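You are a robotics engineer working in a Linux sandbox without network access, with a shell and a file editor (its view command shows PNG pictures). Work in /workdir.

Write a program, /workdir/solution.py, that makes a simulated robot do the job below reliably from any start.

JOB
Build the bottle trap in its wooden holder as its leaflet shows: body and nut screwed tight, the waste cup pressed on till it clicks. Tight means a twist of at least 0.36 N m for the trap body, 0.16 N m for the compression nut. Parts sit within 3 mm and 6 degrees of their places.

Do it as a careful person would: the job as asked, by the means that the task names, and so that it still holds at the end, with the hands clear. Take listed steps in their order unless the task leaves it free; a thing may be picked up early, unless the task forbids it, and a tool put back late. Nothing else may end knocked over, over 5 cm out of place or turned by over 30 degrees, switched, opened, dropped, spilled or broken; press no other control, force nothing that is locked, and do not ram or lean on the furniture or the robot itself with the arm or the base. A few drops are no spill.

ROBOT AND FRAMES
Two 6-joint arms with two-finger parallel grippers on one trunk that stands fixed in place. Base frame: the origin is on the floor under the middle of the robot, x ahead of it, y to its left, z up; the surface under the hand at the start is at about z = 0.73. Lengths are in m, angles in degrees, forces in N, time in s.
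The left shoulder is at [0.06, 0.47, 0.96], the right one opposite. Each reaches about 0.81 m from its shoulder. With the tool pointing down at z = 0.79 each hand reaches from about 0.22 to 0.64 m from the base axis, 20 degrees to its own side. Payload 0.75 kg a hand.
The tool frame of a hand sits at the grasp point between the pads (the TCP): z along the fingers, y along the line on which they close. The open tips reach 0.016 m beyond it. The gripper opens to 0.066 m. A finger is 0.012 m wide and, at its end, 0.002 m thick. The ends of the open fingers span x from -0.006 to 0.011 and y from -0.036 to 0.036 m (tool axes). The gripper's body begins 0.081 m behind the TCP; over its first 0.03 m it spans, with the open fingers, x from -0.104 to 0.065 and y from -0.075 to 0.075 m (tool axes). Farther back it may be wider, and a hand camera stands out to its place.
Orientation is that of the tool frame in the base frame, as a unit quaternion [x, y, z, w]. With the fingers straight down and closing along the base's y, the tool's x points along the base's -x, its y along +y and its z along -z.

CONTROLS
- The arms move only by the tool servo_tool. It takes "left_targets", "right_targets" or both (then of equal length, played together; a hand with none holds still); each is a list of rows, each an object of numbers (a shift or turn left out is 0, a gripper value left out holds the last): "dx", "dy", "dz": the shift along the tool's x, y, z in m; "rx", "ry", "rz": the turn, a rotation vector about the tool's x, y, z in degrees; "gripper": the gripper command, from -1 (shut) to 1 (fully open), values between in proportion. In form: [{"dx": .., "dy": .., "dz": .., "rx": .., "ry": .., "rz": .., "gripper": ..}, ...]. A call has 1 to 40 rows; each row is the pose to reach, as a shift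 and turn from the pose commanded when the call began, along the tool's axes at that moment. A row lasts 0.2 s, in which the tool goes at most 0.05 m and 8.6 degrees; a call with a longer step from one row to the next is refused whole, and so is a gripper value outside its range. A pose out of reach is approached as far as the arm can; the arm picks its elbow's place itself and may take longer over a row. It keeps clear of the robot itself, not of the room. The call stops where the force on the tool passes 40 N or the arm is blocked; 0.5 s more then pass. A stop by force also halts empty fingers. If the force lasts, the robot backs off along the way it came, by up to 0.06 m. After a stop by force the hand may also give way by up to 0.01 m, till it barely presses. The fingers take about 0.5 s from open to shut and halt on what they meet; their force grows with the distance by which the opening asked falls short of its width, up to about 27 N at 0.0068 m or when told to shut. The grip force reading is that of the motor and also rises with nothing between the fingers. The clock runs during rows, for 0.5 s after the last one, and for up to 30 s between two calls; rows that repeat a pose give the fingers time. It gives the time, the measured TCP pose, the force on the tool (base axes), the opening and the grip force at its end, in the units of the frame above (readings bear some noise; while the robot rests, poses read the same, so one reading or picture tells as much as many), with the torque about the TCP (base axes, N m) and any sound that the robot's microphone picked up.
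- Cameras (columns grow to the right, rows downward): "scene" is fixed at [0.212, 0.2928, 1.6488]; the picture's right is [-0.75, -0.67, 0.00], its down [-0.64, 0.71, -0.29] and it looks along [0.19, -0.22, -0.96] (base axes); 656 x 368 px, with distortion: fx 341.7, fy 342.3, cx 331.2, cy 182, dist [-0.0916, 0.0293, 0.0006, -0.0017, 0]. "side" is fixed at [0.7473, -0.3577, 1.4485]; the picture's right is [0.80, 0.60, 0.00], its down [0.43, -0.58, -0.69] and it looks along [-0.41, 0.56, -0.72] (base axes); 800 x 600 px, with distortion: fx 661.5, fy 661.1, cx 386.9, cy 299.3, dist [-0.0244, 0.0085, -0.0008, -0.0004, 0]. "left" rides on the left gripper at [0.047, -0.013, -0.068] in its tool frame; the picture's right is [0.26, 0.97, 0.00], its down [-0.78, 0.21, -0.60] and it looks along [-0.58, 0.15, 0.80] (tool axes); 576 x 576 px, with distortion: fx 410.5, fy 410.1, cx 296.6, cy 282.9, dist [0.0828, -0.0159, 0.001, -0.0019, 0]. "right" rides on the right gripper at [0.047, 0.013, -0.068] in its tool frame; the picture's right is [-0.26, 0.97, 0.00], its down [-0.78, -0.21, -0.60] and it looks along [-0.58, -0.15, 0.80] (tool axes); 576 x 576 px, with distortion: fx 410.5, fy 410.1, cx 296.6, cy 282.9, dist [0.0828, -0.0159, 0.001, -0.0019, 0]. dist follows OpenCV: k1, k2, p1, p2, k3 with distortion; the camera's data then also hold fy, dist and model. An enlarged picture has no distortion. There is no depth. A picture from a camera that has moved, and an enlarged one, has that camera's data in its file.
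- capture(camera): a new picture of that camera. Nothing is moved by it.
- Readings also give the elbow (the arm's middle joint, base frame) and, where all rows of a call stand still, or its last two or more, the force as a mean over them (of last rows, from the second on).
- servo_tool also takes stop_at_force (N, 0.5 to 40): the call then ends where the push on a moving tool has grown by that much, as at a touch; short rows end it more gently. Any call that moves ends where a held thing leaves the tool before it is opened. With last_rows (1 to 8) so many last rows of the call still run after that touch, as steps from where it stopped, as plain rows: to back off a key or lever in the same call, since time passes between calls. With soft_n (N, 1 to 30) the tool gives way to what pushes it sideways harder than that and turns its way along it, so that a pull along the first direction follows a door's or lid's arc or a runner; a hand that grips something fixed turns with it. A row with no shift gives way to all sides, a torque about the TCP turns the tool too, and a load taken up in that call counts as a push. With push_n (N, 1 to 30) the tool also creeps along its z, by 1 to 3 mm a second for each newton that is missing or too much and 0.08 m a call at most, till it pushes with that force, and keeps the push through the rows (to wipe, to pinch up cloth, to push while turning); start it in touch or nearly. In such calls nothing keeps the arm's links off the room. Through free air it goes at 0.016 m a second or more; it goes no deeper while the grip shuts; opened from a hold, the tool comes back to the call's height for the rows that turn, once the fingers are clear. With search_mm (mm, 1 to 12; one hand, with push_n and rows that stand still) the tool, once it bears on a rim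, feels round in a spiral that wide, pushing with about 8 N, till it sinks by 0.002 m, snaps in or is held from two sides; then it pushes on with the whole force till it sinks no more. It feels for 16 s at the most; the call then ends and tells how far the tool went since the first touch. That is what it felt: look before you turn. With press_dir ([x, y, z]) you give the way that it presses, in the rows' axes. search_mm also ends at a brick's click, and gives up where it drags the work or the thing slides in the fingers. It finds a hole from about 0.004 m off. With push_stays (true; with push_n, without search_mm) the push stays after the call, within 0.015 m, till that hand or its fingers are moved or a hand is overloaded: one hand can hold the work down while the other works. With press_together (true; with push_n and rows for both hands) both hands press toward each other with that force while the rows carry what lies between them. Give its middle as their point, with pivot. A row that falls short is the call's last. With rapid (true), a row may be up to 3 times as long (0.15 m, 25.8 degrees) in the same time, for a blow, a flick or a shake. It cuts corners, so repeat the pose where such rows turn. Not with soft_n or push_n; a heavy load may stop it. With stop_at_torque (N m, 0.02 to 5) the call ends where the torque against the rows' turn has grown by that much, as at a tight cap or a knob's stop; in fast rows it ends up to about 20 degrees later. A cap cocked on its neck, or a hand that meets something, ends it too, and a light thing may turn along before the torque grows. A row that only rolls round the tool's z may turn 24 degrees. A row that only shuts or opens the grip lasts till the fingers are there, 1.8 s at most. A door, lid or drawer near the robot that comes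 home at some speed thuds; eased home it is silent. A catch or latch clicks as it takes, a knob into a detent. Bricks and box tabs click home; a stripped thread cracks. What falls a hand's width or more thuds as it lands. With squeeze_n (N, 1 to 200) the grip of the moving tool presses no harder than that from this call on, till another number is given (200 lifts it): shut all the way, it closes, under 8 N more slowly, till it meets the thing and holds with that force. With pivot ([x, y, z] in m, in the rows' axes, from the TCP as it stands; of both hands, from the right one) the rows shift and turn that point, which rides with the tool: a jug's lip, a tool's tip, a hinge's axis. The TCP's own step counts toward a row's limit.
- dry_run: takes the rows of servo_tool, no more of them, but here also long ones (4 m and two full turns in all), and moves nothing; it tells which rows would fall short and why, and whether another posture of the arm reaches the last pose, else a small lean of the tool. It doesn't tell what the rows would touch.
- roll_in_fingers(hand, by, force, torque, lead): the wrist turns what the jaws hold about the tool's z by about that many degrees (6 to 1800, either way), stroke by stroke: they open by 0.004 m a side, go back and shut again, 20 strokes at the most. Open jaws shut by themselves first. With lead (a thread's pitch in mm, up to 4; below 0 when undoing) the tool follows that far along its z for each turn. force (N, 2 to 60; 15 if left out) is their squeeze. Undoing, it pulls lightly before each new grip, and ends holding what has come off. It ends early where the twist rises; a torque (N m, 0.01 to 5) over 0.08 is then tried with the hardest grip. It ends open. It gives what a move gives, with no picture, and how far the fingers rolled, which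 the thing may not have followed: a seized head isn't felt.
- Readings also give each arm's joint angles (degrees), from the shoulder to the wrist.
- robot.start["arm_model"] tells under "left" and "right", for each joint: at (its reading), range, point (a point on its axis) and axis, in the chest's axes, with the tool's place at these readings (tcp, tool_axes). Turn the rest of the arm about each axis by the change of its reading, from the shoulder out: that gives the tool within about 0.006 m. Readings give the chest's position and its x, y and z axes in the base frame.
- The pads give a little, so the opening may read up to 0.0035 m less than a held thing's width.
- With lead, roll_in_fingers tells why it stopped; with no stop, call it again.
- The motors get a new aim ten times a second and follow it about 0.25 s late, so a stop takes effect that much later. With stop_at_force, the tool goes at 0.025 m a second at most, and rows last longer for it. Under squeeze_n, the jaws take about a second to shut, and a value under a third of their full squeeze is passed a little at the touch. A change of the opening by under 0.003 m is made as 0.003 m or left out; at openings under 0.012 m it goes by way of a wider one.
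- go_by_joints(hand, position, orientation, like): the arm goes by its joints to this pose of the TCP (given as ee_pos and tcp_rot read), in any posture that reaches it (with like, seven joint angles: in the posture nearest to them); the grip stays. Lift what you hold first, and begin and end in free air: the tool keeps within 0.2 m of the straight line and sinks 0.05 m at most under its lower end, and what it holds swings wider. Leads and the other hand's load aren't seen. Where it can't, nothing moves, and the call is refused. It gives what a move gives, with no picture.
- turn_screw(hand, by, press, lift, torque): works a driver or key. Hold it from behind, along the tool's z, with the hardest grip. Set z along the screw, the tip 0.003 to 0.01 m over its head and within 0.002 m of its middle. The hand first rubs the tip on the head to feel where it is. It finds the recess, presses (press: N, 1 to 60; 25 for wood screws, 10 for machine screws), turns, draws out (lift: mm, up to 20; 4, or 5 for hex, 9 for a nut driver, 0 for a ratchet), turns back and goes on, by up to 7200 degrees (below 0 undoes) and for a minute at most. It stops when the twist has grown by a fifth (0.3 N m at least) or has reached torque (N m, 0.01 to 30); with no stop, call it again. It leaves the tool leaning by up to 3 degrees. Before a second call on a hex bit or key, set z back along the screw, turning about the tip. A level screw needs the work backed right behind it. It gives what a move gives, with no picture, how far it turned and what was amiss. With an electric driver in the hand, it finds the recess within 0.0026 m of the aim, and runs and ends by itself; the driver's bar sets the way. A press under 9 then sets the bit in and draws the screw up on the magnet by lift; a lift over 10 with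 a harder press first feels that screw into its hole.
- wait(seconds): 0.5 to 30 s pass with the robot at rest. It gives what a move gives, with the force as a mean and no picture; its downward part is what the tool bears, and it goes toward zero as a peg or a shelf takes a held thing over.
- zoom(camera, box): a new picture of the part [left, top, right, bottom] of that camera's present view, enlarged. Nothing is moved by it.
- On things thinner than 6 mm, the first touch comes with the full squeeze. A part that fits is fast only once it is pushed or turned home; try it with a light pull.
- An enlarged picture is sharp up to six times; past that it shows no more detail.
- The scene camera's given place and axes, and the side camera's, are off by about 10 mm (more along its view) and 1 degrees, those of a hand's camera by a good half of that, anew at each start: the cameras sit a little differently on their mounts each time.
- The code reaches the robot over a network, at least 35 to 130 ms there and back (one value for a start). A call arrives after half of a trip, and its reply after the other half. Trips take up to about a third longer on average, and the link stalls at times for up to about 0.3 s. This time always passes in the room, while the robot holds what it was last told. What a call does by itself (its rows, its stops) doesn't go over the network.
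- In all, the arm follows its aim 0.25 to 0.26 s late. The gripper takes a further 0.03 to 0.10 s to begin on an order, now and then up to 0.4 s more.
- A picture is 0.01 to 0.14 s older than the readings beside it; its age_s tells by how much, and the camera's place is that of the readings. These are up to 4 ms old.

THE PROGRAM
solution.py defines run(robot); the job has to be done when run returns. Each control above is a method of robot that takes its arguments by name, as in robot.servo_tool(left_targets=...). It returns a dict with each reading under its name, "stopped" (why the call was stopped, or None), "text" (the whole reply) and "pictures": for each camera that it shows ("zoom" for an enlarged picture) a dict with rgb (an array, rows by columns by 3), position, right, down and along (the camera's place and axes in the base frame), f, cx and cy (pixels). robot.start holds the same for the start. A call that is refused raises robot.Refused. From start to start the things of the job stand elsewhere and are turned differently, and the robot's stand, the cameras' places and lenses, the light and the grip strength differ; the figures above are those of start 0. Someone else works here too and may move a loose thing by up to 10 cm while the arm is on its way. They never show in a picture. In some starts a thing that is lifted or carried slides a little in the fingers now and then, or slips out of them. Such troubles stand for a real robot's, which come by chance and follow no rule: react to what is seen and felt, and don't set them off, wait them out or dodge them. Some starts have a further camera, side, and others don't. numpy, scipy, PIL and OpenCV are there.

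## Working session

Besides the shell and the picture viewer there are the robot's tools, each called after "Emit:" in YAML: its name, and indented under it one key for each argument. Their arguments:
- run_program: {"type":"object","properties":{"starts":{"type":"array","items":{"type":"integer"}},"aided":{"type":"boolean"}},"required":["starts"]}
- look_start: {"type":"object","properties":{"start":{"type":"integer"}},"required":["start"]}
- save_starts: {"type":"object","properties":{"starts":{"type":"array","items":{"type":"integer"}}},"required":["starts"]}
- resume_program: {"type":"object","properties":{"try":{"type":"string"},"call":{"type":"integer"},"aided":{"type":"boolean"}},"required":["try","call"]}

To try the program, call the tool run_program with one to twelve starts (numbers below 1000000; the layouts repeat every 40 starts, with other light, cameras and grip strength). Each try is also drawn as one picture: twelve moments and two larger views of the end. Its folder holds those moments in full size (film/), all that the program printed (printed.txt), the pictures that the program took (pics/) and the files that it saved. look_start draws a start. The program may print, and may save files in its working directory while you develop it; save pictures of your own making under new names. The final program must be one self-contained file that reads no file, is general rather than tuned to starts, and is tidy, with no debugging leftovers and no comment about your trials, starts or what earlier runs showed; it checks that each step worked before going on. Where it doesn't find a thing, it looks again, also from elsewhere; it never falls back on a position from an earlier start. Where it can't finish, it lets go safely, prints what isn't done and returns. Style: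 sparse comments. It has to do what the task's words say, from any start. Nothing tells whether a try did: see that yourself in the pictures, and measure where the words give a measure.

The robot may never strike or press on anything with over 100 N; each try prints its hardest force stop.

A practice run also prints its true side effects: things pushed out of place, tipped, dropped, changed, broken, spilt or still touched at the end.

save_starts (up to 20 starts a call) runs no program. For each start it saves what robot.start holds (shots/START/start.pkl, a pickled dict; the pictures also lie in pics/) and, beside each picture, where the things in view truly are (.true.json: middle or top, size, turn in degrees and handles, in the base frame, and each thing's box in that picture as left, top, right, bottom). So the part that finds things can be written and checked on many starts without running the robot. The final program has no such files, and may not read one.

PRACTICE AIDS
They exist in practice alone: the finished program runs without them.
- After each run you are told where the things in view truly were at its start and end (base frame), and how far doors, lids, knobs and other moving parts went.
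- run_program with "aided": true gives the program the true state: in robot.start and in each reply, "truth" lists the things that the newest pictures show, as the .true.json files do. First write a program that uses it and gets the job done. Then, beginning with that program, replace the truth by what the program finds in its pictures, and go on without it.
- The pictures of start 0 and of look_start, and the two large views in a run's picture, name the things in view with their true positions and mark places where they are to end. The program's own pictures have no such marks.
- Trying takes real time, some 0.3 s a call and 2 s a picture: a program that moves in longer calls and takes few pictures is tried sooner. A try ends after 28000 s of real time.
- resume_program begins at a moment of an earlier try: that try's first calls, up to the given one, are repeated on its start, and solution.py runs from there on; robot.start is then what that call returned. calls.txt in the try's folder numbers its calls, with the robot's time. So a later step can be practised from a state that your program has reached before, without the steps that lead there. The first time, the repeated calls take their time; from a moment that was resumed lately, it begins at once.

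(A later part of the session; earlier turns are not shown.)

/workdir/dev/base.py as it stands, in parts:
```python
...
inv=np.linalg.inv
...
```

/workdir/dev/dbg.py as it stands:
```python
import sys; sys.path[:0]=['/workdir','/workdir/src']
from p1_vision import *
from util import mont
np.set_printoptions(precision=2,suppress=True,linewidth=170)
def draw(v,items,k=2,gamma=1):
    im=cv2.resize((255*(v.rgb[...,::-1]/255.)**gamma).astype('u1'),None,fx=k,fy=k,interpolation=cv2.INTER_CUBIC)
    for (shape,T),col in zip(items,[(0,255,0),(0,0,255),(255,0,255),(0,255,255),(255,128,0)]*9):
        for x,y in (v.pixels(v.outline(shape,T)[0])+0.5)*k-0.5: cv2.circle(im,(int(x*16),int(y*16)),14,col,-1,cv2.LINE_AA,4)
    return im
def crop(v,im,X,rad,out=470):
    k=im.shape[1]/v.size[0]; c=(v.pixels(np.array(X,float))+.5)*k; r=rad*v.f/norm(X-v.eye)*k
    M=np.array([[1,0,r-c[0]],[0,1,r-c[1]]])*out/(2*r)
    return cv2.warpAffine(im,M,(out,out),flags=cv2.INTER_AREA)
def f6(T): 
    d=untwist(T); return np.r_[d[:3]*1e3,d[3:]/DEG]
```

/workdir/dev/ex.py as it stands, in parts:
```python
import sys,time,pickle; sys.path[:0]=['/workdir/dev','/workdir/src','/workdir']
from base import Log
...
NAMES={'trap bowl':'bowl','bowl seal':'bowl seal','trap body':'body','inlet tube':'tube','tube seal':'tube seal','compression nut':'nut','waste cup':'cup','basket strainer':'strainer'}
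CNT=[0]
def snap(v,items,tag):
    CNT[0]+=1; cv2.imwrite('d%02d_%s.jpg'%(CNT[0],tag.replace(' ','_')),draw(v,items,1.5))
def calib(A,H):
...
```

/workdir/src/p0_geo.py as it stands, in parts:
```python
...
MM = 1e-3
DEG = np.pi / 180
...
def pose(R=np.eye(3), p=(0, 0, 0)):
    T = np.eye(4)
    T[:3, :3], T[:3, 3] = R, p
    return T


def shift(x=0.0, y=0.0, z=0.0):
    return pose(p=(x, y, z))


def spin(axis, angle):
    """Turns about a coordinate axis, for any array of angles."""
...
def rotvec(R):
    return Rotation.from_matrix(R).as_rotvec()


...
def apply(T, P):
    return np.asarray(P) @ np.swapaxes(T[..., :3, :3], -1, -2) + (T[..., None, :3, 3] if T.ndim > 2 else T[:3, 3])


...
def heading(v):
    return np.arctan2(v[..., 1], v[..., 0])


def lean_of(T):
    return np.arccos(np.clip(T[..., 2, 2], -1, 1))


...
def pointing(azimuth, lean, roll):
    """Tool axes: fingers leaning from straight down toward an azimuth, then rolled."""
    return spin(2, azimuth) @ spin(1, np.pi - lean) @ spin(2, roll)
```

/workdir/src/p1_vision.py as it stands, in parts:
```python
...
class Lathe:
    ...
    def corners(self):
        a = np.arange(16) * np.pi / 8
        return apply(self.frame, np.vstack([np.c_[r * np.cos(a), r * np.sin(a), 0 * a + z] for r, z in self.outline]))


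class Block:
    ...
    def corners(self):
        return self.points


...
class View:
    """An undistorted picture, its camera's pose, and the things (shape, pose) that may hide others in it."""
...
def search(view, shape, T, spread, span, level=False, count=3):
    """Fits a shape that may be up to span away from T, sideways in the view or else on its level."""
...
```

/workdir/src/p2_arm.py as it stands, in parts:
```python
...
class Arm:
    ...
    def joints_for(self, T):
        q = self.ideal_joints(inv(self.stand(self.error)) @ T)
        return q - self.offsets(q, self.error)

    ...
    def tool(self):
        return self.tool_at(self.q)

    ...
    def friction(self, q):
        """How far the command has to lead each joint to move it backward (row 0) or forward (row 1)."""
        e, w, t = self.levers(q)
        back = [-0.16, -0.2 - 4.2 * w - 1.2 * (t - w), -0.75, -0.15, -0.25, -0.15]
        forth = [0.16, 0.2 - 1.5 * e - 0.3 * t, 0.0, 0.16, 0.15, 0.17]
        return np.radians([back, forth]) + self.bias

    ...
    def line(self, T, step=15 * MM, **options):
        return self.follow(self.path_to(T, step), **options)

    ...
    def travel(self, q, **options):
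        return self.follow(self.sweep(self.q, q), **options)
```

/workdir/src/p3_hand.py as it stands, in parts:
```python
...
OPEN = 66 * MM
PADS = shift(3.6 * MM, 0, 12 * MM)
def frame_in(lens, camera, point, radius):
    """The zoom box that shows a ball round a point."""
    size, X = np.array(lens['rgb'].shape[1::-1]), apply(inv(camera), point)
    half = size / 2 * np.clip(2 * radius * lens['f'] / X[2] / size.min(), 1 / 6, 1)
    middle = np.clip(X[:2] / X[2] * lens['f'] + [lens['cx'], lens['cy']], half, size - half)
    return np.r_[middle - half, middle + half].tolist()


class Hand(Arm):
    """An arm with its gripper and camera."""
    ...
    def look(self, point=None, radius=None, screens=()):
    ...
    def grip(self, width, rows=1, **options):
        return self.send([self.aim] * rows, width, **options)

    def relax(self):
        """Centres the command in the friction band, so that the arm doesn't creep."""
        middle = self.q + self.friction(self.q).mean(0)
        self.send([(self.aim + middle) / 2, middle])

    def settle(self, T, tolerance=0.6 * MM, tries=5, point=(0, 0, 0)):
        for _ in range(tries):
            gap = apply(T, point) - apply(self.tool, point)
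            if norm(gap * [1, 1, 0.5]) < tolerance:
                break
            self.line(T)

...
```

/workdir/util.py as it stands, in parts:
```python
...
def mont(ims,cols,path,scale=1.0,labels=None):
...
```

Emit:
run_program:
  starts: [0]
  aided: true

```text
start 0: the program ran to its end; ended at 43 s after 22 calls; force stops 0; side effects: none; picture: runs/014_start0/film.png
truly, at the start (base frame, m): trap bowl middle [0.604, 0.145, 0.76], turned -52.0 degrees; bowl seal middle [0.323, 0.187, 0.746], turned -105.0 degrees; inlet tube middle [0.454, -0.108, 0.782], turned 43.0 degrees; tube seal middle [0.302, 0.109, 0.747], turned -105.0 degrees; basket strainer middle [0.411, 0.327, 0.744], turned 158.0 degrees; trap body middle [0.558, 0.31, 0.756], turned 165.0 degrees; compression nut middle [0.421, 0.006, 0.742], turned 73.0 degrees; waste cup middle [0.334, -0.065, 0.749], turned 102.0 degrees; soap tank middle [0.31, 0.41, 0.753], turned -90.0 degrees; drip dish middle [0.395, 0.41, 0.738], turned -90.0 degrees; bristle head middle [0.49, 0.41, 0.749], turned -90.0 degrees; tube stand middle [0.525, -0.035, 0.747], turned -90.0 degrees; tank cap middle [0.565, 0.41, 0.739], turned -90.0 degrees; seal rest middle [0.314, 0.153, 0.737], turned -15.0 degrees
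truly, at the end (base frame, m): trap bowl middle [0.604, 0.145, 0.76], turned -52.0 degrees; bowl seal middle [0.323, 0.187, 0.746], turned -105.0 degrees; inlet tube middle [0.454, -0.108, 0.782], turned 43.0 degrees; tube seal middle [0.302, 0.109, 0.747], turned -105.0 degrees; basket strainer middle [0.411, 0.327, 0.744], turned 158.0 degrees; trap body middle [0.558, 0.31, 0.756], turned 165.0 degrees; compression nut middle [0.421, 0.006, 0.742], turned 73.0 degrees; waste cup middle [0.334, -0.065, 0.749], turned 102.0 degrees; plate divider middle [0.375, -0.48, 0.778], turned -90.0 degrees; plate divider middle [0.415, -0.48, 0.778], turned -90.0 degrees; drip dish middle [0.395, 0.41, 0.738], turned -90.0 degrees; bristle head middle [0.49, 0.41, 0.749], turned -90.0 degrees; soap tank middle [0.31, 0.41, 0.753], turned -90.0 degrees; plate divider middle [0.455, -0.48, 0.778], turned -90.0 degrees; tank cap middle [0.565, 0.41, 0.739], turned -90.0 degrees; plate divider middle [0.495, -0.48, 0.778], turned -90.0 degrees
0 [ 48.75  13.28 103.39  -0.63  53.34   3.23] [ 0.24  0.31 -0.11 -0.05  0.06  0.39] [344.56 148.36 907.  ] [ 3.07 -3.15  2.87 -0.61  0.36 -1.01] 0.90 321 0.13s
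1 [ 56.54   9.03 115.71  -7.95  30.66  65.97] [-0.28  0.38  0.08  1.34 -0.19 -1.25] [308.23 113.88 892.75] [-0.22  0.4   0.14 -0.26 -0.17 -0.16] 0.91 314 0.13s
2 [ 49.48   9.59 108.46 -10.3   49.49 -21.36] [ 0.02  0.14  0.25 -0.08 -0.18  0.38] [349.4  170.24 910.43] [-0.31  0.44  0.26  0.18  0.15  0.12] 0.91 318 0.12s
3 [  37.33   48.89   35.71    0.38   95.07 -129.52] [-0.09 -0.11  0.76  0.27 -0.6  -0.03] [506.   127.37 939.14] [-1.65  1.63 -2.42 -0.13 -0.08 -0.25] 0.89 308 0.11s
4 [43.61 19.53 94.51 17.6  51.72 57.62] [-0.12  0.66  0.02  0.39 -0.19 -0.22] [374.09 102.65 912.3 ] [ 0.35  0.18 -0.29 -0.25 -0.15 -0.01] 0.90 340 0.12s
5 [ 98.64  12.04 107.26 -37.73  67.57 109.09] [-0.16  0.33 -0.23  0.99  0.12 -0.48] [116.52  79.45 930.3 ] [ 1.51 -1.05 -0.26 -0.09 -0.21 -0.03] 0.90 206 0.10s
6 [  13.76    0.22  107.28   20.2    63.65 -100.7 ] [-0.06  0.46  0.53 -0.24 -0.13 -0.05] [411.85 317.34 980.37] [-0.62  0.23 -0.9  -0.12  0.12 -0.12] 0.92 230 0.09s
mount 0.9432659719819799 [ 2.56 -2.44 -0.6  -0.   -0.    0.  ] from holder [ 2.76 -3.38  2.16]
[ 0.02 -0.07  0.61 -0.37  0.08  1.1   0.02 -0.14 -0.22  0.08 -0.53  0.06 -0.19 -0.7  -0.03 -0.62 -1.13  0.22 -0.82  0.64  0.6 ]
  res [-0.05  0.09  0.43  0.12  0.12  0.04]
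  res [-0.21  0.03  0.09  0.09  0.04  0.  ]
  res [-0.17  0.28  0.58  0.14  0.23  0.09]
  res [-0.18 -0.14 -0.39  0.12  0.23 -0.13]
  res [ 0.13 -0.04 -0.1  -0.14  0.04 -0.03]
  res [ 0.44  0.11 -0.3   0.14 -0.24  0.07]
  res [-0.29  0.17  0.02 -0.17  0.19 -0.14]
```

```bash
cd /workdir; cat >> dev/ex.py <<'E'
class W: pass
def ck(name,w):
    rs=[A.robot for A in w.hands]
    for A in w.hands: A.robot=None
    pickle.dump(w,open('/workdir/v/ck_%s.pkl'%name,'wb'))
    for A,r in zip(w.hands,rs): A.robot=r
def load(name,robot):
    w=pickle.load(open('/workdir/v/ck_%s.pkl'%name,'rb'))
    for A in w.hands: A.robot=robot
    return w
def tru(A,name):
    r=A.robot.capture(camera='side')
    for t in r.get('truth',[]):
        if NAMES.get(t['name'])==name: print('   TRUE',name,t['centre'],t['size'],t['yaw'],t['tilt'],t['foot_top_z'])
def side(A,X,tag,rad=.07,cam='side'):
    p=A.robot.capture(camera=cam)['pictures'][cam]
    z=A.robot.zoom(camera=cam,box=frame_in(p,View(p).given,np.array(X),rad))['pictures']['zoom']
    CNT[0]+=1; cv2.imwrite('d%02d_%s.jpg'%(CNT[0],tag),z['rgb'][...,::-1])
def grasp_pose(T,height,az,pitch): return T@shift(z=height)@spin(2,az)@spin(1,np.pi-pitch)@inv(PADS)
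def mid(name,T):
    P=np.vstack([s.corners() for s in SHAPES[name]]); lo,hi=P.min(0),P.max(0)
    return apply(T,(lo+hi)/2),norm(hi-lo)/2
def see(A,name,T,spread,span,screens=(),tag='see',level=False):
    c,r=mid(name,T); v=A.look(c,r+span,screens)
    f=search(v,SHAPES[name],T,spread,span,level); f=fit([v],SHAPES[name],f.pose,spread,(4,3))
    print(tag,name,'d',f6(inv(T)@f.pose),'at',f.pose[:3,3]*1e3,'lean %.1f'%(lean_of(f.pose)/DEG),'%.2f %d'%(f.score,f.count)); snap(v,[(SHAPES[name],f.pose)],tag+name)
    return f.pose
def err(A,T): return f6(A.tool@shift()@inv(T)@shift(*T[:3,3]))[:3]-T[:3,3]*1e3, rotvec(A.tool[:3,:3]@T[:3,:3].T)/DEG
def pick(A,name,T,height,az,pitch,width=0,yaw=False,lift=.1,G=None,**opt):
    sp=[.005,.005,.001,.003,.003,.2 if yaw else 1e-4] if G is None else [.005]*3+[.05]*3
    g=(lambda T:grasp_pose(T,height,az-heading(T[:3,0]),pitch)) if G is None else G
    for h in (.12,):
        A.travel(A.joints_for(shift(z=h)@g(T)),grip=OPEN)
    A.line(shift(z=.06)@g(T)); T=see(A,name,T,sp,.01,level=True)
    A.line(shift(z=.025)@g(T)); A.relax(); T=see(A,name,T,sp,.003,level=True)
    A.settle(shift(z=.025)@g(T)); A.line(g(T),8*MM); A.settle(g(T),.8*MM,2); print('at grasp',*err(A,g(T)))
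    A.grip(width,**opt); print('gripped %.1f mm %.1f N'%(A.width*1e3,A.reply[A.side+'_gripper_force']),*err(A,g(T)))
    I=inv(A.tool)@T; 
    A.line(shift(z=lift)@A.tool); A.relax()
    return inv(A.tool)@see(A,name,A.tool@I,[.002]*3+[.05,.05,.05 if yaw or G else 1e-4],.003,tag='held')
def rep(A,I,S,tag):
    d=f6(inv(S)@A.tool@I); r=A.reply
    print(tag,d,'F',np.array(r[A.side+'_wrist_force']),'lead',(A.aim-A.q-A.friction(A.q).mean(0))/DEG,'w %.1f'%(A.width*1e3),r['stopped'] or '',r.get('sound',''),[l for l in r['text'].split('\n') if 'sound' in l or 'heard' in l]); return d
E
cat > solution.py <<'E'
import sys; sys.path[:0]=['/workdir/dev','/workdir/src']
from ex import *
def run(robot):
    w=W(); w.hands=L,R=Hand(robot,'left'),Hand(robot,'right')
    R.travel(R.joints_for(shift(0.3,0.5*R.sign,1.0)@pointing(0,0,0)))
    w.H=H=shift(.432,.087,.73)
    calib(L,H); A=L
    T=shift(.604,.145,.73)@spin(2,-22*DEG)
    w.I=I=pick(A,'bowl',T,.051,-30*DEG,15*DEG,yaw=True)
    yaw=heading((A.tool@I)[:3,0]); w.S=S=H@shift(z=.008)@spin(2,np.round((yaw-15*DEG)/(60*DEG))*60*DEG)
    A.travel(A.joints_for(shift(z=.08)@S@inv(I))); A.line(shift(z=.024)@S@inv(I)); A.relax()
    Hs=see(A,'holder',H,[.003]*3+[.02]*3,.003,[(SHAPES['bowl'],A.tool@I)])
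    w.I=I=inv(A.tool)@see(A,'bowl',A.tool@I,[.002]*3+[.05]*3,.003,tag='held')
    A.settle(shift(z=.019)@S@inv(I)); rep(A,I,S,'above'); tru(A,'bowl')
    print(A.reply['text'])
    ck('a',w)
    for z in range(17,-6,-2):
        A.line(shift(z=z*MM)@S@inv(I)); rep(A,I,S,'z %d'%z)
    side(A,H[:3,3]+.03*UP,'in'); tru(A,'bowl')
E
```

```text
(no output)
```

Emit:
run_program:
  starts: [0]
  aided: true

```text
start 0: the program ran to its end; ended at 93 s after 66 calls; force stops 0; side effects: bt bowl is still touched; picture: runs/015_start0/film.png
truly, at the start (base frame, m): trap bowl middle [0.604, 0.145, 0.76], turned -52.0 degrees; bowl seal middle [0.323, 0.187, 0.746], turned -105.0 degrees; inlet tube middle [0.454, -0.108, 0.782], turned 43.0 degrees; tube seal middle [0.302, 0.109, 0.747], turned -105.0 degrees; basket strainer middle [0.411, 0.327, 0.744], turned 158.0 degrees; trap body middle [0.558, 0.31, 0.756], turned 165.0 degrees; compression nut middle [0.421, 0.006, 0.742], turned 73.0 degrees; waste cup middle [0.334, -0.065, 0.749], turned 102.0 degrees; soap tank middle [0.31, 0.41, 0.753], turned -90.0 degrees; drip dish middle [0.395, 0.41, 0.738], turned -90.0 degrees; bristle head middle [0.49, 0.41, 0.749], turned -90.0 degrees; tube stand middle [0.525, -0.035, 0.747], turned -90.0 degrees; tank cap middle [0.565, 0.41, 0.739], turned -90.0 degrees; seal rest middle [0.314, 0.153, 0.737], turned -15.0 degrees
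truly, at the end (base frame, m): trap bowl middle [0.436, 0.089, 0.768], turned -90.0 degrees; bowl seal middle [0.323, 0.187, 0.746], turned -105.0 degrees; inlet tube middle [0.454, -0.108, 0.782], turned 43.0 degrees; tube seal middle [0.302, 0.109, 0.747], turned -105.0 degrees; basket strainer middle [0.411, 0.327, 0.744], turned 158.0 degrees; trap body middle [0.558, 0.31, 0.756], turned 165.0 degrees; compression nut middle [0.421, 0.006, 0.742], turned 73.0 degrees; waste cup middle [0.334, -0.065, 0.749], turned 102.0 degrees; seal rest middle [0.314, 0.153, 0.737], turned -15.0 degrees; tube stand middle [0.525, -0.035, 0.747], turned -90.0 degrees; plate divider middle [0.375, -0.48, 0.778], turned -90.0 degrees; plate divider middle [0.415, -0.48, 0.778], turned -90.0 degrees; plate divider middle [0.455, -0.48, 0.778], turned -90.0 degrees; plate divider middle [0.495, -0.48, 0.778], turned -90.0 degrees; divider block middle [0.455, -0.48, 0.741], turned -90.0 degrees; plate divider middle [0.535, -0.48, 0.778], turned -90.0 degrees
at [431.14  87.53 759.05] lean 0.5 0.68 639
above [-1.01  0.75 17.28  0.15  0.22  0.34] F [-4.8  3.9 -6.4] lead [-0.18 -1.13 -0.47  0.23  0.32 -0.41] w 47.6   []
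   TRUE bowl [0.435, 0.091, 0.785] [0.058, 0.058, 0.06] -90.0 0 [0.755, 0.815]
time_s: 77.9
left_ee_pos: [0.4337, 0.0895, 0.8182]
left_tcp_rot: [0.559, 0.819, -0.073, 0.108]
left_wrist_force: [-4.8, 3.9, -6.4]
left_torque: [-0.26, -0.21, 0.05]
left_grip_width: 0.0476
left_gripper_force: 26.7
left_joint angles: [43.2, 37.0, 0.0, 83.6, 8.6, 46.2, -30.8]
left_elbow: [0.226, 0.314, 1.1641]
right_ee_pos: [0.2985, -0.5001, 1.001]
right_tcp_rot: [0.002, 1.0, -0.001, 0.004]
right_wrist_force: [1.6, -0.4, -0.5]
right_torque: [0.0, 0.04, -0.02]
right_grip_width: 0.0659
right_gripper_force: 0.1
right_joint angles: [-7.2, -21.5, 0.0, 123.1, -0.1, 78.1, -7.0]
right_elbow: [0.0059, -0.463, 1.261]
left joints allow a turn about the tool's z of: [140.0, -200.0]
chest position: [-0.0, 0.0002, 0.96]
chest axes: [[1.0, 0.0, 0.0], [0.0, 1.0, 0.0], [0.0, 0.0, 1.0]]
z 17 [-0.23  1.35 15.53  0.13  0.15  0.2 ] F [-6.3  6.2  3.9] lead [-0.08  0.77 -0.2   0.43 -0.19 -0.46] w 47.6   []
z 15 [ 0.34 -0.99 14.36 -0.12 -0.1  -0.14] F [ 4.5 -3.   4.5] lead [ 0.13  0.75  0.29 -0.1  -0.03  0.1 ] w 47.6   []
z 13 [-0.52 -0.4  10.64 -0.06  0.01  0.01] F [-3.2  4.4  2.3] lead [ 0.16  0.84  0.09 -0.27  0.15  0.26] w 47.6   []
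z 11 [-0.57 -0.46  9.81 -0.06  0.14  0.03] F [-9.6 10.7  1.8] lead [ 0.14  0.89 -0.42 -0.17  0.2   0.11] w 47.6   []
z 9 [ 0.47 -0.03  8.05 -0.04  0.1  -0.25] F [-5.2  5.   3.4] lead [ 0.17  0.74 -0.1  -0.25 -0.37  0.12] w 47.6   []
z 7 [ 0.91  0.17  8.15  0.01 -0.   -0.24] F [ 5.2 -5.6 -2.5] lead [ 0.16 -1.04  0.72 -0.15 -0.53  0.38] w 47.6   []
z 5 [-0.46 -0.42  2.61  0.1  -0.1  -0.08] F [-3.   2.9  2.6] lead [ 0.09  0.91 -0.02 -0.18  0.4   0.27] w 47.6   []
z 3 [-0.94 -0.06  1.01  0.04  0.31 -0.12] F [-12.5  11.    1.8] lead [-0.19  0.75 -0.3  -0.03  0.08  0.14] w 47.6   []
z 1 [ 0.2   0.42  0.59  0.08 -0.02  0.01] F [ 4.8 -3.7  7.3] lead [-0.13  0.72  0.4   0.25 -0.11 -0.22] w 47.6   []
z -1 [ 1.63  0.65  0.44  0.19 -0.45 -0.07] F [ 7.1 -6.3 12.4] lead [-0.13  1.17  0.27  0.14  0.2  -0.02] w 47.6   []
z -3 [ 1.64  0.65  0.45  0.09 -0.47  0.14] F [-0.9  1.   8.9] lead [-0.1   1.39 -0.44  0.06  0.35  0.1 ] w 47.6   []
z -5 [ 1.87  0.7   0.49  0.09 -0.53  0.02] F [-8.7  7.3 11. ] lead [-0.08  1.6  -0.37 -0.02 -0.26 -0.09] w 47.6   []
   TRUE bowl [0.436, 0.089, 0.768] [0.058, 0.058, 0.06] -90.0 0 [0.738, 0.798]
```

```bash
cd /workdir; sed -n 17,30p runs/015_start0/printed.txt; cat > m.py <<'E'
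import sys,glob,cv2
from util import mont
run=glob.glob(f'runs/{sys.argv[1]}*')[0]; fs=sorted(glob.glob(run+'/d*.jpg'))
sel=eval(sys.argv[2]) if len(sys.argv)>2 else range(len(fs))
S=int(sys.argv[3]) if len(sys.argv)>3 else 450
ims=[];lab=[]
for i in sel:
    im=cv2.imread(fs[i]); k=S/max(im.shape[:2]); ims.append(cv2.resize(im,None,fx=k,fy=k,interpolation=cv2.INTER_AREA)); lab.append(fs[i].split('/')[-1][:-4])
mont(ims,min(len(ims),1400//S),'v/a.png',labels=lab)
E
python3 m.py 015 "range(7,13)"
```

```text
see bowl d [-2.14 -3.67  0.68 -0.14  0.44  0.  ] at [600.64 142.39 730.68] lean 0.5 0.71 493
see bowl d [-0.38 -0.05 -0.46 -0.05  0.08 -0.53] at [600.27 142.49 730.22] lean 0.6 0.69 638
at grasp [-0.7   0.54 -2.8 ] [0.07 0.22 0.09]
gripped 47.6 mm 27.2 N [-1.51  0.81 -2.91] [0.14 0.31 0.01]
held bowl d [-0.18  0.51 -0.21  0.12 -0.29  0.43] at [597.67 144.91 820.71] lean 1.2 0.68 639
see holder d [0.22 0.36 0.3  0.18 0.15 0.09] at [432.22  87.36 730.3 ] lean 0.2 0.81 240
held bowl d [-0.1   0.03  0.04  0.05  0.03  0.14] at [431.14  87.53 759.05] lean 0.5 0.68 639
above [-1.01  0.75 17.28  0.15  0.22  0.34] F [-4.8  3.9 -6.4] lead [-0.18 -1.13 -0.47  0.23  0.32 -0.41] w 47.6   []
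   TRUE bowl [0.435, 0.091, 0.785] [0.058, 0.058, 0.06] -90.0 0 [0.755, 0.815]
time_s: 77.9
left_ee_pos: [0.4337, 0.0895, 0.8182]
left_tcp_rot: [0.559, 0.819, -0.073, 0.108]
left_wrist_force: [-4.8, 3.9, -6.4]
left_torque: [-0.26, -0.21, 0.05]
```

View /workdir/v/a.png

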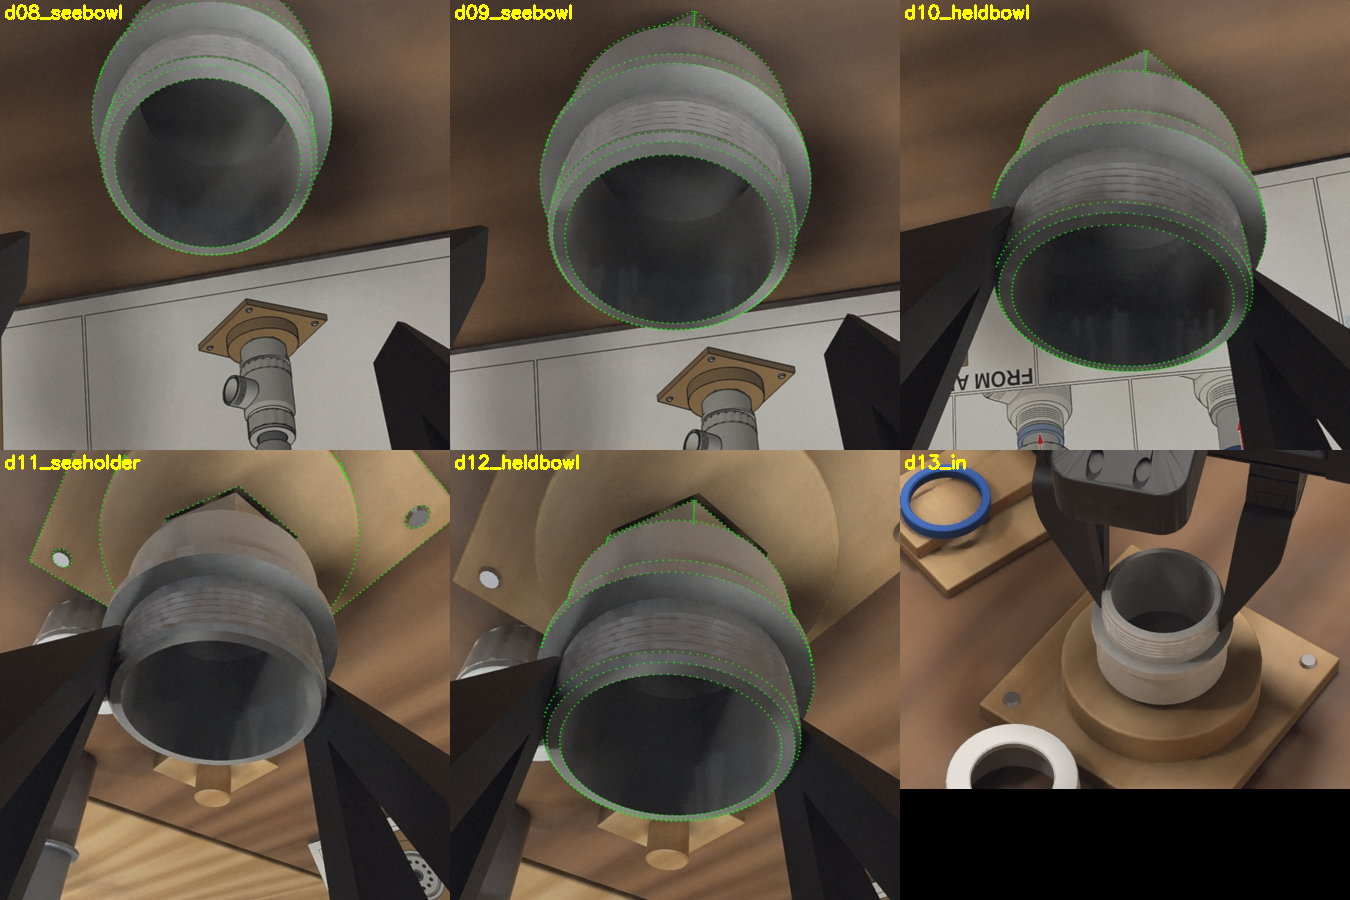

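```bash
cd /workdir; grep -n "77.9" runs/015_start0/calls.txt; sed -i 's/forth = \[0.16, 0.2 - 1.5/forth = [0.16, 0.08 - 1.5/' src/p2_arm.py
cat >> dev/ex.py <<'E'
def approach(A,name,T,g,sp=[.005,.005,.001,.003,.003,1e-4],screens=()):
    A.travel(A.joints_for(shift(z=.13)@g(T)),grip=OPEN)
    A.line(shift(z=.05)@g(T)); T=see(A,name,T,sp,.01,screens,level=True)
    A.line(shift(z=.018)@g(T)); A.relax(); T=see(A,name,T,sp,.003,screens,level=True)
    A.settle(shift(z=.018)@g(T)); A.line(g(T),8*MM); A.settle(g(T),.8*MM,2); A.relax(); print('at grasp',*err(A,g(T)))
    return T
def gr(A,wd,**o):
    A.grip(wd,**o); print('grip %.1f -> %.1f mm %.1f N'%(wd*1e3,A.width*1e3,A.reply[A.side+'_gripper_force']))
E
cat > solution.py <<'E'
import sys; sys.path[:0]=['/workdir/dev','/workdir/src']
from ex import *
def run(robot):
    w=load('a',robot); A=w.hands[0]; I=w.I; S=w.S; H=w.H
    A.line(shift(z=-2*MM)@S@inv(I),4*MM); rep(A,I,S,'in'); A.relax()
    gr(A,OPEN); A.line(shift(z=.06)@A.tool)
    w.B=see(A,'bowl',S,[.002]*3+[.02]*3,.003,[(SHAPES['holder'],H)])
    T=shift(.320,.185,.744)
    g=lambda T:grasp_pose(T,.0015,-105*DEG,0)
    w.T=T=approach(A,'bowl seal',T,g)
    ck('b',w)
    for wd in (.062,.0585,.055,.052,.049):
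        gr(A,wd); see(A,'bowl seal',T,[.002]*3+[.02,.02,1e-4],.003)
    gr(A,OPEN); see(A,'bowl seal',T,[.002]*3+[.02,.02,1e-4],.003)
E
```

```text
50:50 77.9 s servo_tool
51:51 77.9 s capture
```

Emit:
resume_program:
  try: "015_start0"
  call: 51
  aided: true

```text
start 0: the program ran to its end; ended at 108 s after 30 calls; force stops 0; side effects: none; picture: runs/016_start0/film.png
truly, at the start (base frame, m): trap bowl middle [0.604, 0.145, 0.76], turned -52.0 degrees; bowl seal middle [0.323, 0.187, 0.746], turned -105.0 degrees; inlet tube middle [0.454, -0.108, 0.782], turned 43.0 degrees; tube seal middle [0.302, 0.109, 0.747], turned -105.0 degrees; basket strainer middle [0.411, 0.327, 0.744], turned 158.0 degrees; trap body middle [0.558, 0.31, 0.756], turned 165.0 degrees; compression nut middle [0.421, 0.006, 0.742], turned 73.0 degrees; waste cup middle [0.334, -0.065, 0.749], turned 102.0 degrees; soap tank middle [0.31, 0.41, 0.753], turned -90.0 degrees; drip dish middle [0.395, 0.41, 0.738], turned -90.0 degrees; bristle head middle [0.49, 0.41, 0.749], turned -90.0 degrees; tube stand middle [0.525, -0.035, 0.747], turned -90.0 degrees; tank cap middle [0.565, 0.41, 0.739], turned -90.0 degrees; seal rest middle [0.314, 0.153, 0.737], turned -15.0 degrees
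truly, at the end (base frame, m): trap bowl middle [0.435, 0.091, 0.768], turned -90.0 degrees; bowl seal middle [0.324, 0.186, 0.746], turned -105.0 degrees; inlet tube middle [0.454, -0.108, 0.782], turned 43.0 degrees; tube seal middle [0.302, 0.109, 0.747], turned -105.0 degrees; basket strainer middle [0.411, 0.327, 0.744], turned 158.0 degrees; trap body middle [0.558, 0.31, 0.756], turned 165.0 degrees; compression nut middle [0.421, 0.006, 0.742], turned 73.0 degrees; waste cup middle [0.334, -0.065, 0.749], turned 102.0 degrees; seal rest middle [0.314, 0.153, 0.737], turned -15.0 degrees; soap tank middle [0.31, 0.41, 0.753], turned -90.0 degrees; plate divider middle [0.375, -0.48, 0.778], turned -90.0 degrees; drip dish middle [0.395, 0.41, 0.738], turned -90.0 degrees; plate divider middle [0.415, -0.48, 0.778], turned -90.0 degrees; plate divider middle [0.455, -0.48, 0.778], turned -90.0 degrees; bristle head middle [0.49, 0.41, 0.749], turned -90.0 degrees; plate divider middle [0.495, -0.48, 0.778], turned -90.0 degrees
in [-0.22  0.88  0.35  0.09 -0.07  0.43] F [ 2.  -1.5  8.8] lead [-0.1   1.27  0.25  0.38 -0.27 -0.71] w 47.6   []
grip 66.0 -> 65.9 mm 0.0 N
see bowl d [-0.83  0.75  0.77 -0.18  0.46 -0.  ] at [432.23  88.1  738.77] lean 0.5 0.68 583
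see bowl seal d [-0.43 -1.75  0.75  0.05  0.28 -0.  ] at [319.57 183.25 744.75] lean 0.3 0.83 608
see bowl seal d [-0.11  0.24 -0.19  0.13  0.05 -0.  ] at [319.45 183.49 744.56] lean 0.4 0.82 689
at grasp [ 0.78 -0.75  0.68] [-0.18 -0.17 -0.13]
grip 62.0 -> 62.0 mm 0.0 N
see bowl seal d [ 0.67 -0.21  0.17  0.05 -0.04  0.  ] at [320.12 183.28 744.72] lean 0.4 0.80 673
grip 58.5 -> 58.1 mm 0.4 N
see bowl seal d [ 1.99 -0.82 -0.47 -0.73  0.53 -0.  ] at [321.44 182.67 744.07] lean 1.0 0.80 645
grip 55.0 -> 53.4 mm 0.9 N
see bowl seal d [ 0.33 -0.17 -0.86 -2.95  1.64  0.01] at [319.77 183.32 743.7 ] lean 3.4 0.47 620
grip 52.0 -> 51.1 mm 1.2 N
see bowl seal d [ 0.73 -1.54 -2.45 -2.93  0.5  -0.  ] at [320.17 181.96 742.1 ] lean 2.9 0.40 603
grip 49.0 -> 48.0 mm 0.9 N
see bowl seal d [-1.05 -0.22 -0.97 -2.51 -0.29  0.  ] at [318.39 183.28 743.59] lean 2.3 0.35 586
grip 66.0 -> 65.9 mm 0.0 N
see bowl seal d [ 2.19 -1.36 -1.3  -1.65  1.21  0.  ] at [321.63 182.14 743.24] lean 2.1 0.76 682
```

```bash
cd /workdir; ls runs | tail -2; python3 m.py 016 "range(0,9)"
```

```text
015_start0
016_start0
```

View /workdir/v/a.png

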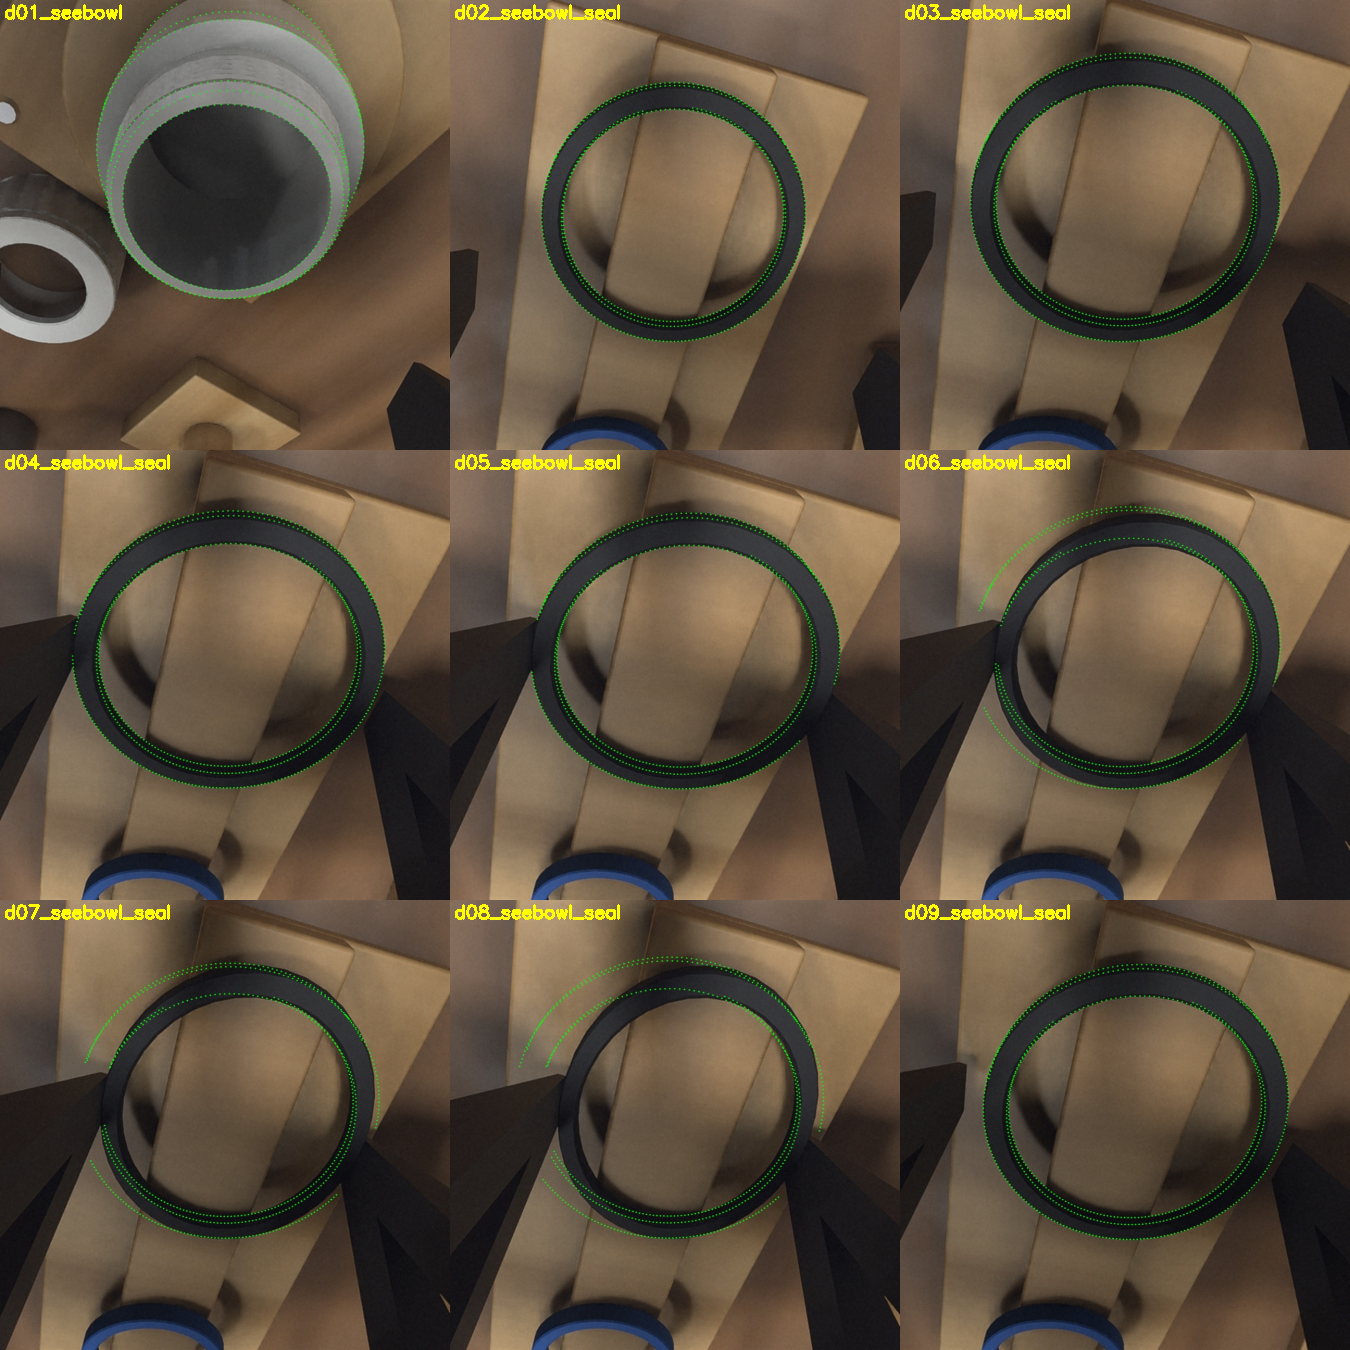

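```bash
cd /workdir; tail -16 runs/016_start0/calls.txt
cat > solution.py <<'E'
import sys; sys.path[:0]=['/workdir/dev','/workdir/src']
from ex import *
def run(robot):
    w=load('b',robot); A=w.hands[0]; T=w.T; H=w.H; B=w.B
    for wd in (.058,.0625,.058,.0625,.0575,.0625,.0575): gr(A,wd)
    I=inv(A.tool)@T
    A.line(shift(z=.08)@A.tool); A.relax()
    I=inv(A.tool)@see(A,'bowl seal',A.tool@I,[.002]*3+[.05,.05,1e-4],.003,tag='held')
    S=shift(*B[:2,3],.738+.0438)@spin(2,heading((A.tool@I)[:3,0])+40*DEG)
    A.travel(A.joints_for(shift(z=.05)@S@inv(I))); A.line(shift(z=.024)@S@inv(I)); A.relax()
    I=inv(A.tool)@see(A,'bowl seal',A.tool@I,[.002]*3+[.05,.05,1e-4],.003,tag='held')
    B=see(A,'bowl',B,[.002]*3+[.01]*3,.003,[(SHAPES['holder'],H),(SHAPES['bowl seal'],A.tool@I)])
    S[:2,3]=apply(B,[0,0,.06])[:2]
    A.settle(shift(z=.019)@S@inv(I)); rep(A,I,S,'above')
    for z in (14,9,4,1):
        A.line(shift(z=z*MM)@S@inv(I),2*MM); rep(A,I,S,'z %d'%z)
        see(A,'bowl seal',A.tool@I,[.002]*3+[.05,.05,1e-4],.003,[(SHAPES['bowl'],B)],tag='held')
    side(A,H[:3,3]+.05*UP,'in'); A.relax(); gr(A,OPEN); A.line(shift(z=.05)@A.tool)
    see(A,'bowl seal',S,[.002]*3+[.05,.05,1e-4],.003,[(SHAPES['bowl'],B)]); tru(A,'bowl seal'); w.B=B
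    ck('c',w)
E
```

```text
66 97.4 s servo_tool
67 98.3 s servo_tool
68 100.1 s servo_tool
69 101.2 s servo_tool
70 101.9 s servo_tool
71 102.0 s zoom
72 103.5 s servo_tool
73 103.5 s zoom
74 104.7 s servo_tool
75 104.7 s zoom
76 105.9 s servo_tool
77 105.9 s zoom
78 107.1 s servo_tool
79 107.1 s zoom
80 108.1 s servo_tool
81 108.1 s zoom
```

Emit:
resume_program:
  try: "016_start0"
  call: 69
  aided: true

```text
start 0: the program ran to its end; ended at 134 s after 35 calls; force stops 0; side effects: none; picture: runs/017_start0/film.png
truly, at the start (base frame, m): trap bowl middle [0.604, 0.145, 0.76], turned -52.0 degrees; bowl seal middle [0.323, 0.187, 0.746], turned -105.0 degrees; inlet tube middle [0.454, -0.108, 0.782], turned 43.0 degrees; tube seal middle [0.302, 0.109, 0.747], turned -105.0 degrees; basket strainer middle [0.411, 0.327, 0.744], turned 158.0 degrees; trap body middle [0.558, 0.31, 0.756], turned 165.0 degrees; compression nut middle [0.421, 0.006, 0.742], turned 73.0 degrees; waste cup middle [0.334, -0.065, 0.749], turned 102.0 degrees; soap tank middle [0.31, 0.41, 0.753], turned -90.0 degrees; drip dish middle [0.395, 0.41, 0.738], turned -90.0 degrees; bristle head middle [0.49, 0.41, 0.749], turned -90.0 degrees; tube stand middle [0.525, -0.035, 0.747], turned -90.0 degrees; tank cap middle [0.565, 0.41, 0.739], turned -90.0 degrees; seal rest middle [0.314, 0.153, 0.737], turned -15.0 degrees
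truly, at the end (base frame, m): trap bowl middle [0.435, 0.089, 0.768], turned -90.0 degrees; bowl seal middle [0.322, 0.187, 0.746], turned -103.0 degrees; inlet tube middle [0.454, -0.108, 0.782], turned 43.0 degrees; tube seal middle [0.302, 0.109, 0.747], turned -105.0 degrees; basket strainer middle [0.411, 0.327, 0.744], turned 158.0 degrees; trap body middle [0.558, 0.31, 0.756], turned 165.0 degrees; compression nut middle [0.421, 0.006, 0.742], turned 73.0 degrees; waste cup middle [0.334, -0.065, 0.749], turned 102.0 degrees; seal rest middle [0.314, 0.153, 0.737], turned -15.0 degrees; tube stand middle [0.525, -0.035, 0.747], turned -90.0 degrees; plate divider middle [0.375, -0.48, 0.778], turned -90.0 degrees; plate divider middle [0.415, -0.48, 0.778], turned -90.0 degrees; plate divider middle [0.455, -0.48, 0.778], turned -90.0 degrees; plate divider middle [0.495, -0.48, 0.778], turned -90.0 degrees; divider block middle [0.455, -0.48, 0.741], turned -90.0 degrees; plate divider middle [0.535, -0.48, 0.778], turned -90.0 degrees
grip 58.0 -> 58.1 mm 0.8 N
grip 62.5 -> 62.4 mm 0.1 N
grip 58.0 -> 57.7 mm 0.5 N
grip 62.5 -> 62.8 mm 0.0 N
grip 57.5 -> 55.8 mm 0.7 N
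grip 62.5 -> 62.8 mm 0.0 N
grip 57.5 -> 55.4 mm 0.5 N
held bowl seal d [ 1.64 -2.15  2.37  1.57  0.26  0.01] at [320.76 181.67 822.67] lean 2.0 0.20 628
held bowl seal d [-3.34  3.2  -0.3   3.4   1.29 -0.01] at [427.41  88.54 804.9 ] lean 3.6 0.24 617
see bowl d [ 0.58 -0.03 -0.14  0.11 -0.4  -0.  ] at [432.5   87.58 738.62] lean 0.1 0.70 543
above [ 0.02  0.98 15.74  0.33  0.   -0.01] F [ 4.9 -4.7 -6.5] lead [-0.15 -1.31 -0.41  0.14  0.24 -0.15] w 57.3   []
z 14 [-0.22  2.45 11.44  0.14 -0.01 -0.04] F [ 3.5 -3.5  4.4] lead [-0.16  1.1  -0.41  0.16  0.31 -0.17] w 57.3   []
held bowl seal d [ 1.95  0.33 -1.46 -1.79 -0.07  0.  ] at [432.13  90.81 791.78] lean 1.6 0.33 466
z 9 [ 0.01  1.53  9.22 -0.06  0.   -0.03] F [-10.5  10.1   3.3] lead [-0.13  1.32 -1.    0.13  0.13 -0.14] w 57.3   []
held bowl seal d [  0.15  -1.98  -5.85 -10.3   -0.25  -0.11] at [433.    87.32 785.17] lean 10.4 0.52 371
z 4 [-0.3   0.63  4.98 -0.08  0.02  0.27] F [-11.   11.1   4. ] lead [-0.17  1.24 -0.69  0.15 -0.09 -0.16] w 57.3   []
held bowl seal d [  0.16  -1.67  -1.88 -11.85  -0.4    0.02] at [433.16  86.68 784.9 ] lean 11.9 0.54 316
z 1 [-0.54 -0.61  4.46 -0.25  0.09  0.23] F [-13.7  13.1   6.5] lead [-0.16  1.37 -0.42  0.05 -0.32 -0.37] w 57.7   []
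held bowl seal d [  0.25  -1.26  -1.73 -11.83  -0.49  -0.  ] at [433.58  85.94 784.54] lean 12.1 0.64 233
grip 66.0 -> 65.5 mm 0.0 N
see bowl seal d [ -1.19  -1.71   0.28 -10.    -0.02   0.15] at [432.78  85.49 782.08] lean 10.0 0.50 271
   TRUE bowl seal [0.322, 0.187, 0.746] [0.059, 0.059, 0.004] -103.0 0 [0.744, 0.748]
```

```bash
cd /workdir; python3 m.py 017 "range(0,9)"; tail -1 runs/017*/calls.txt
```

```text
104 134.2 s capture
```

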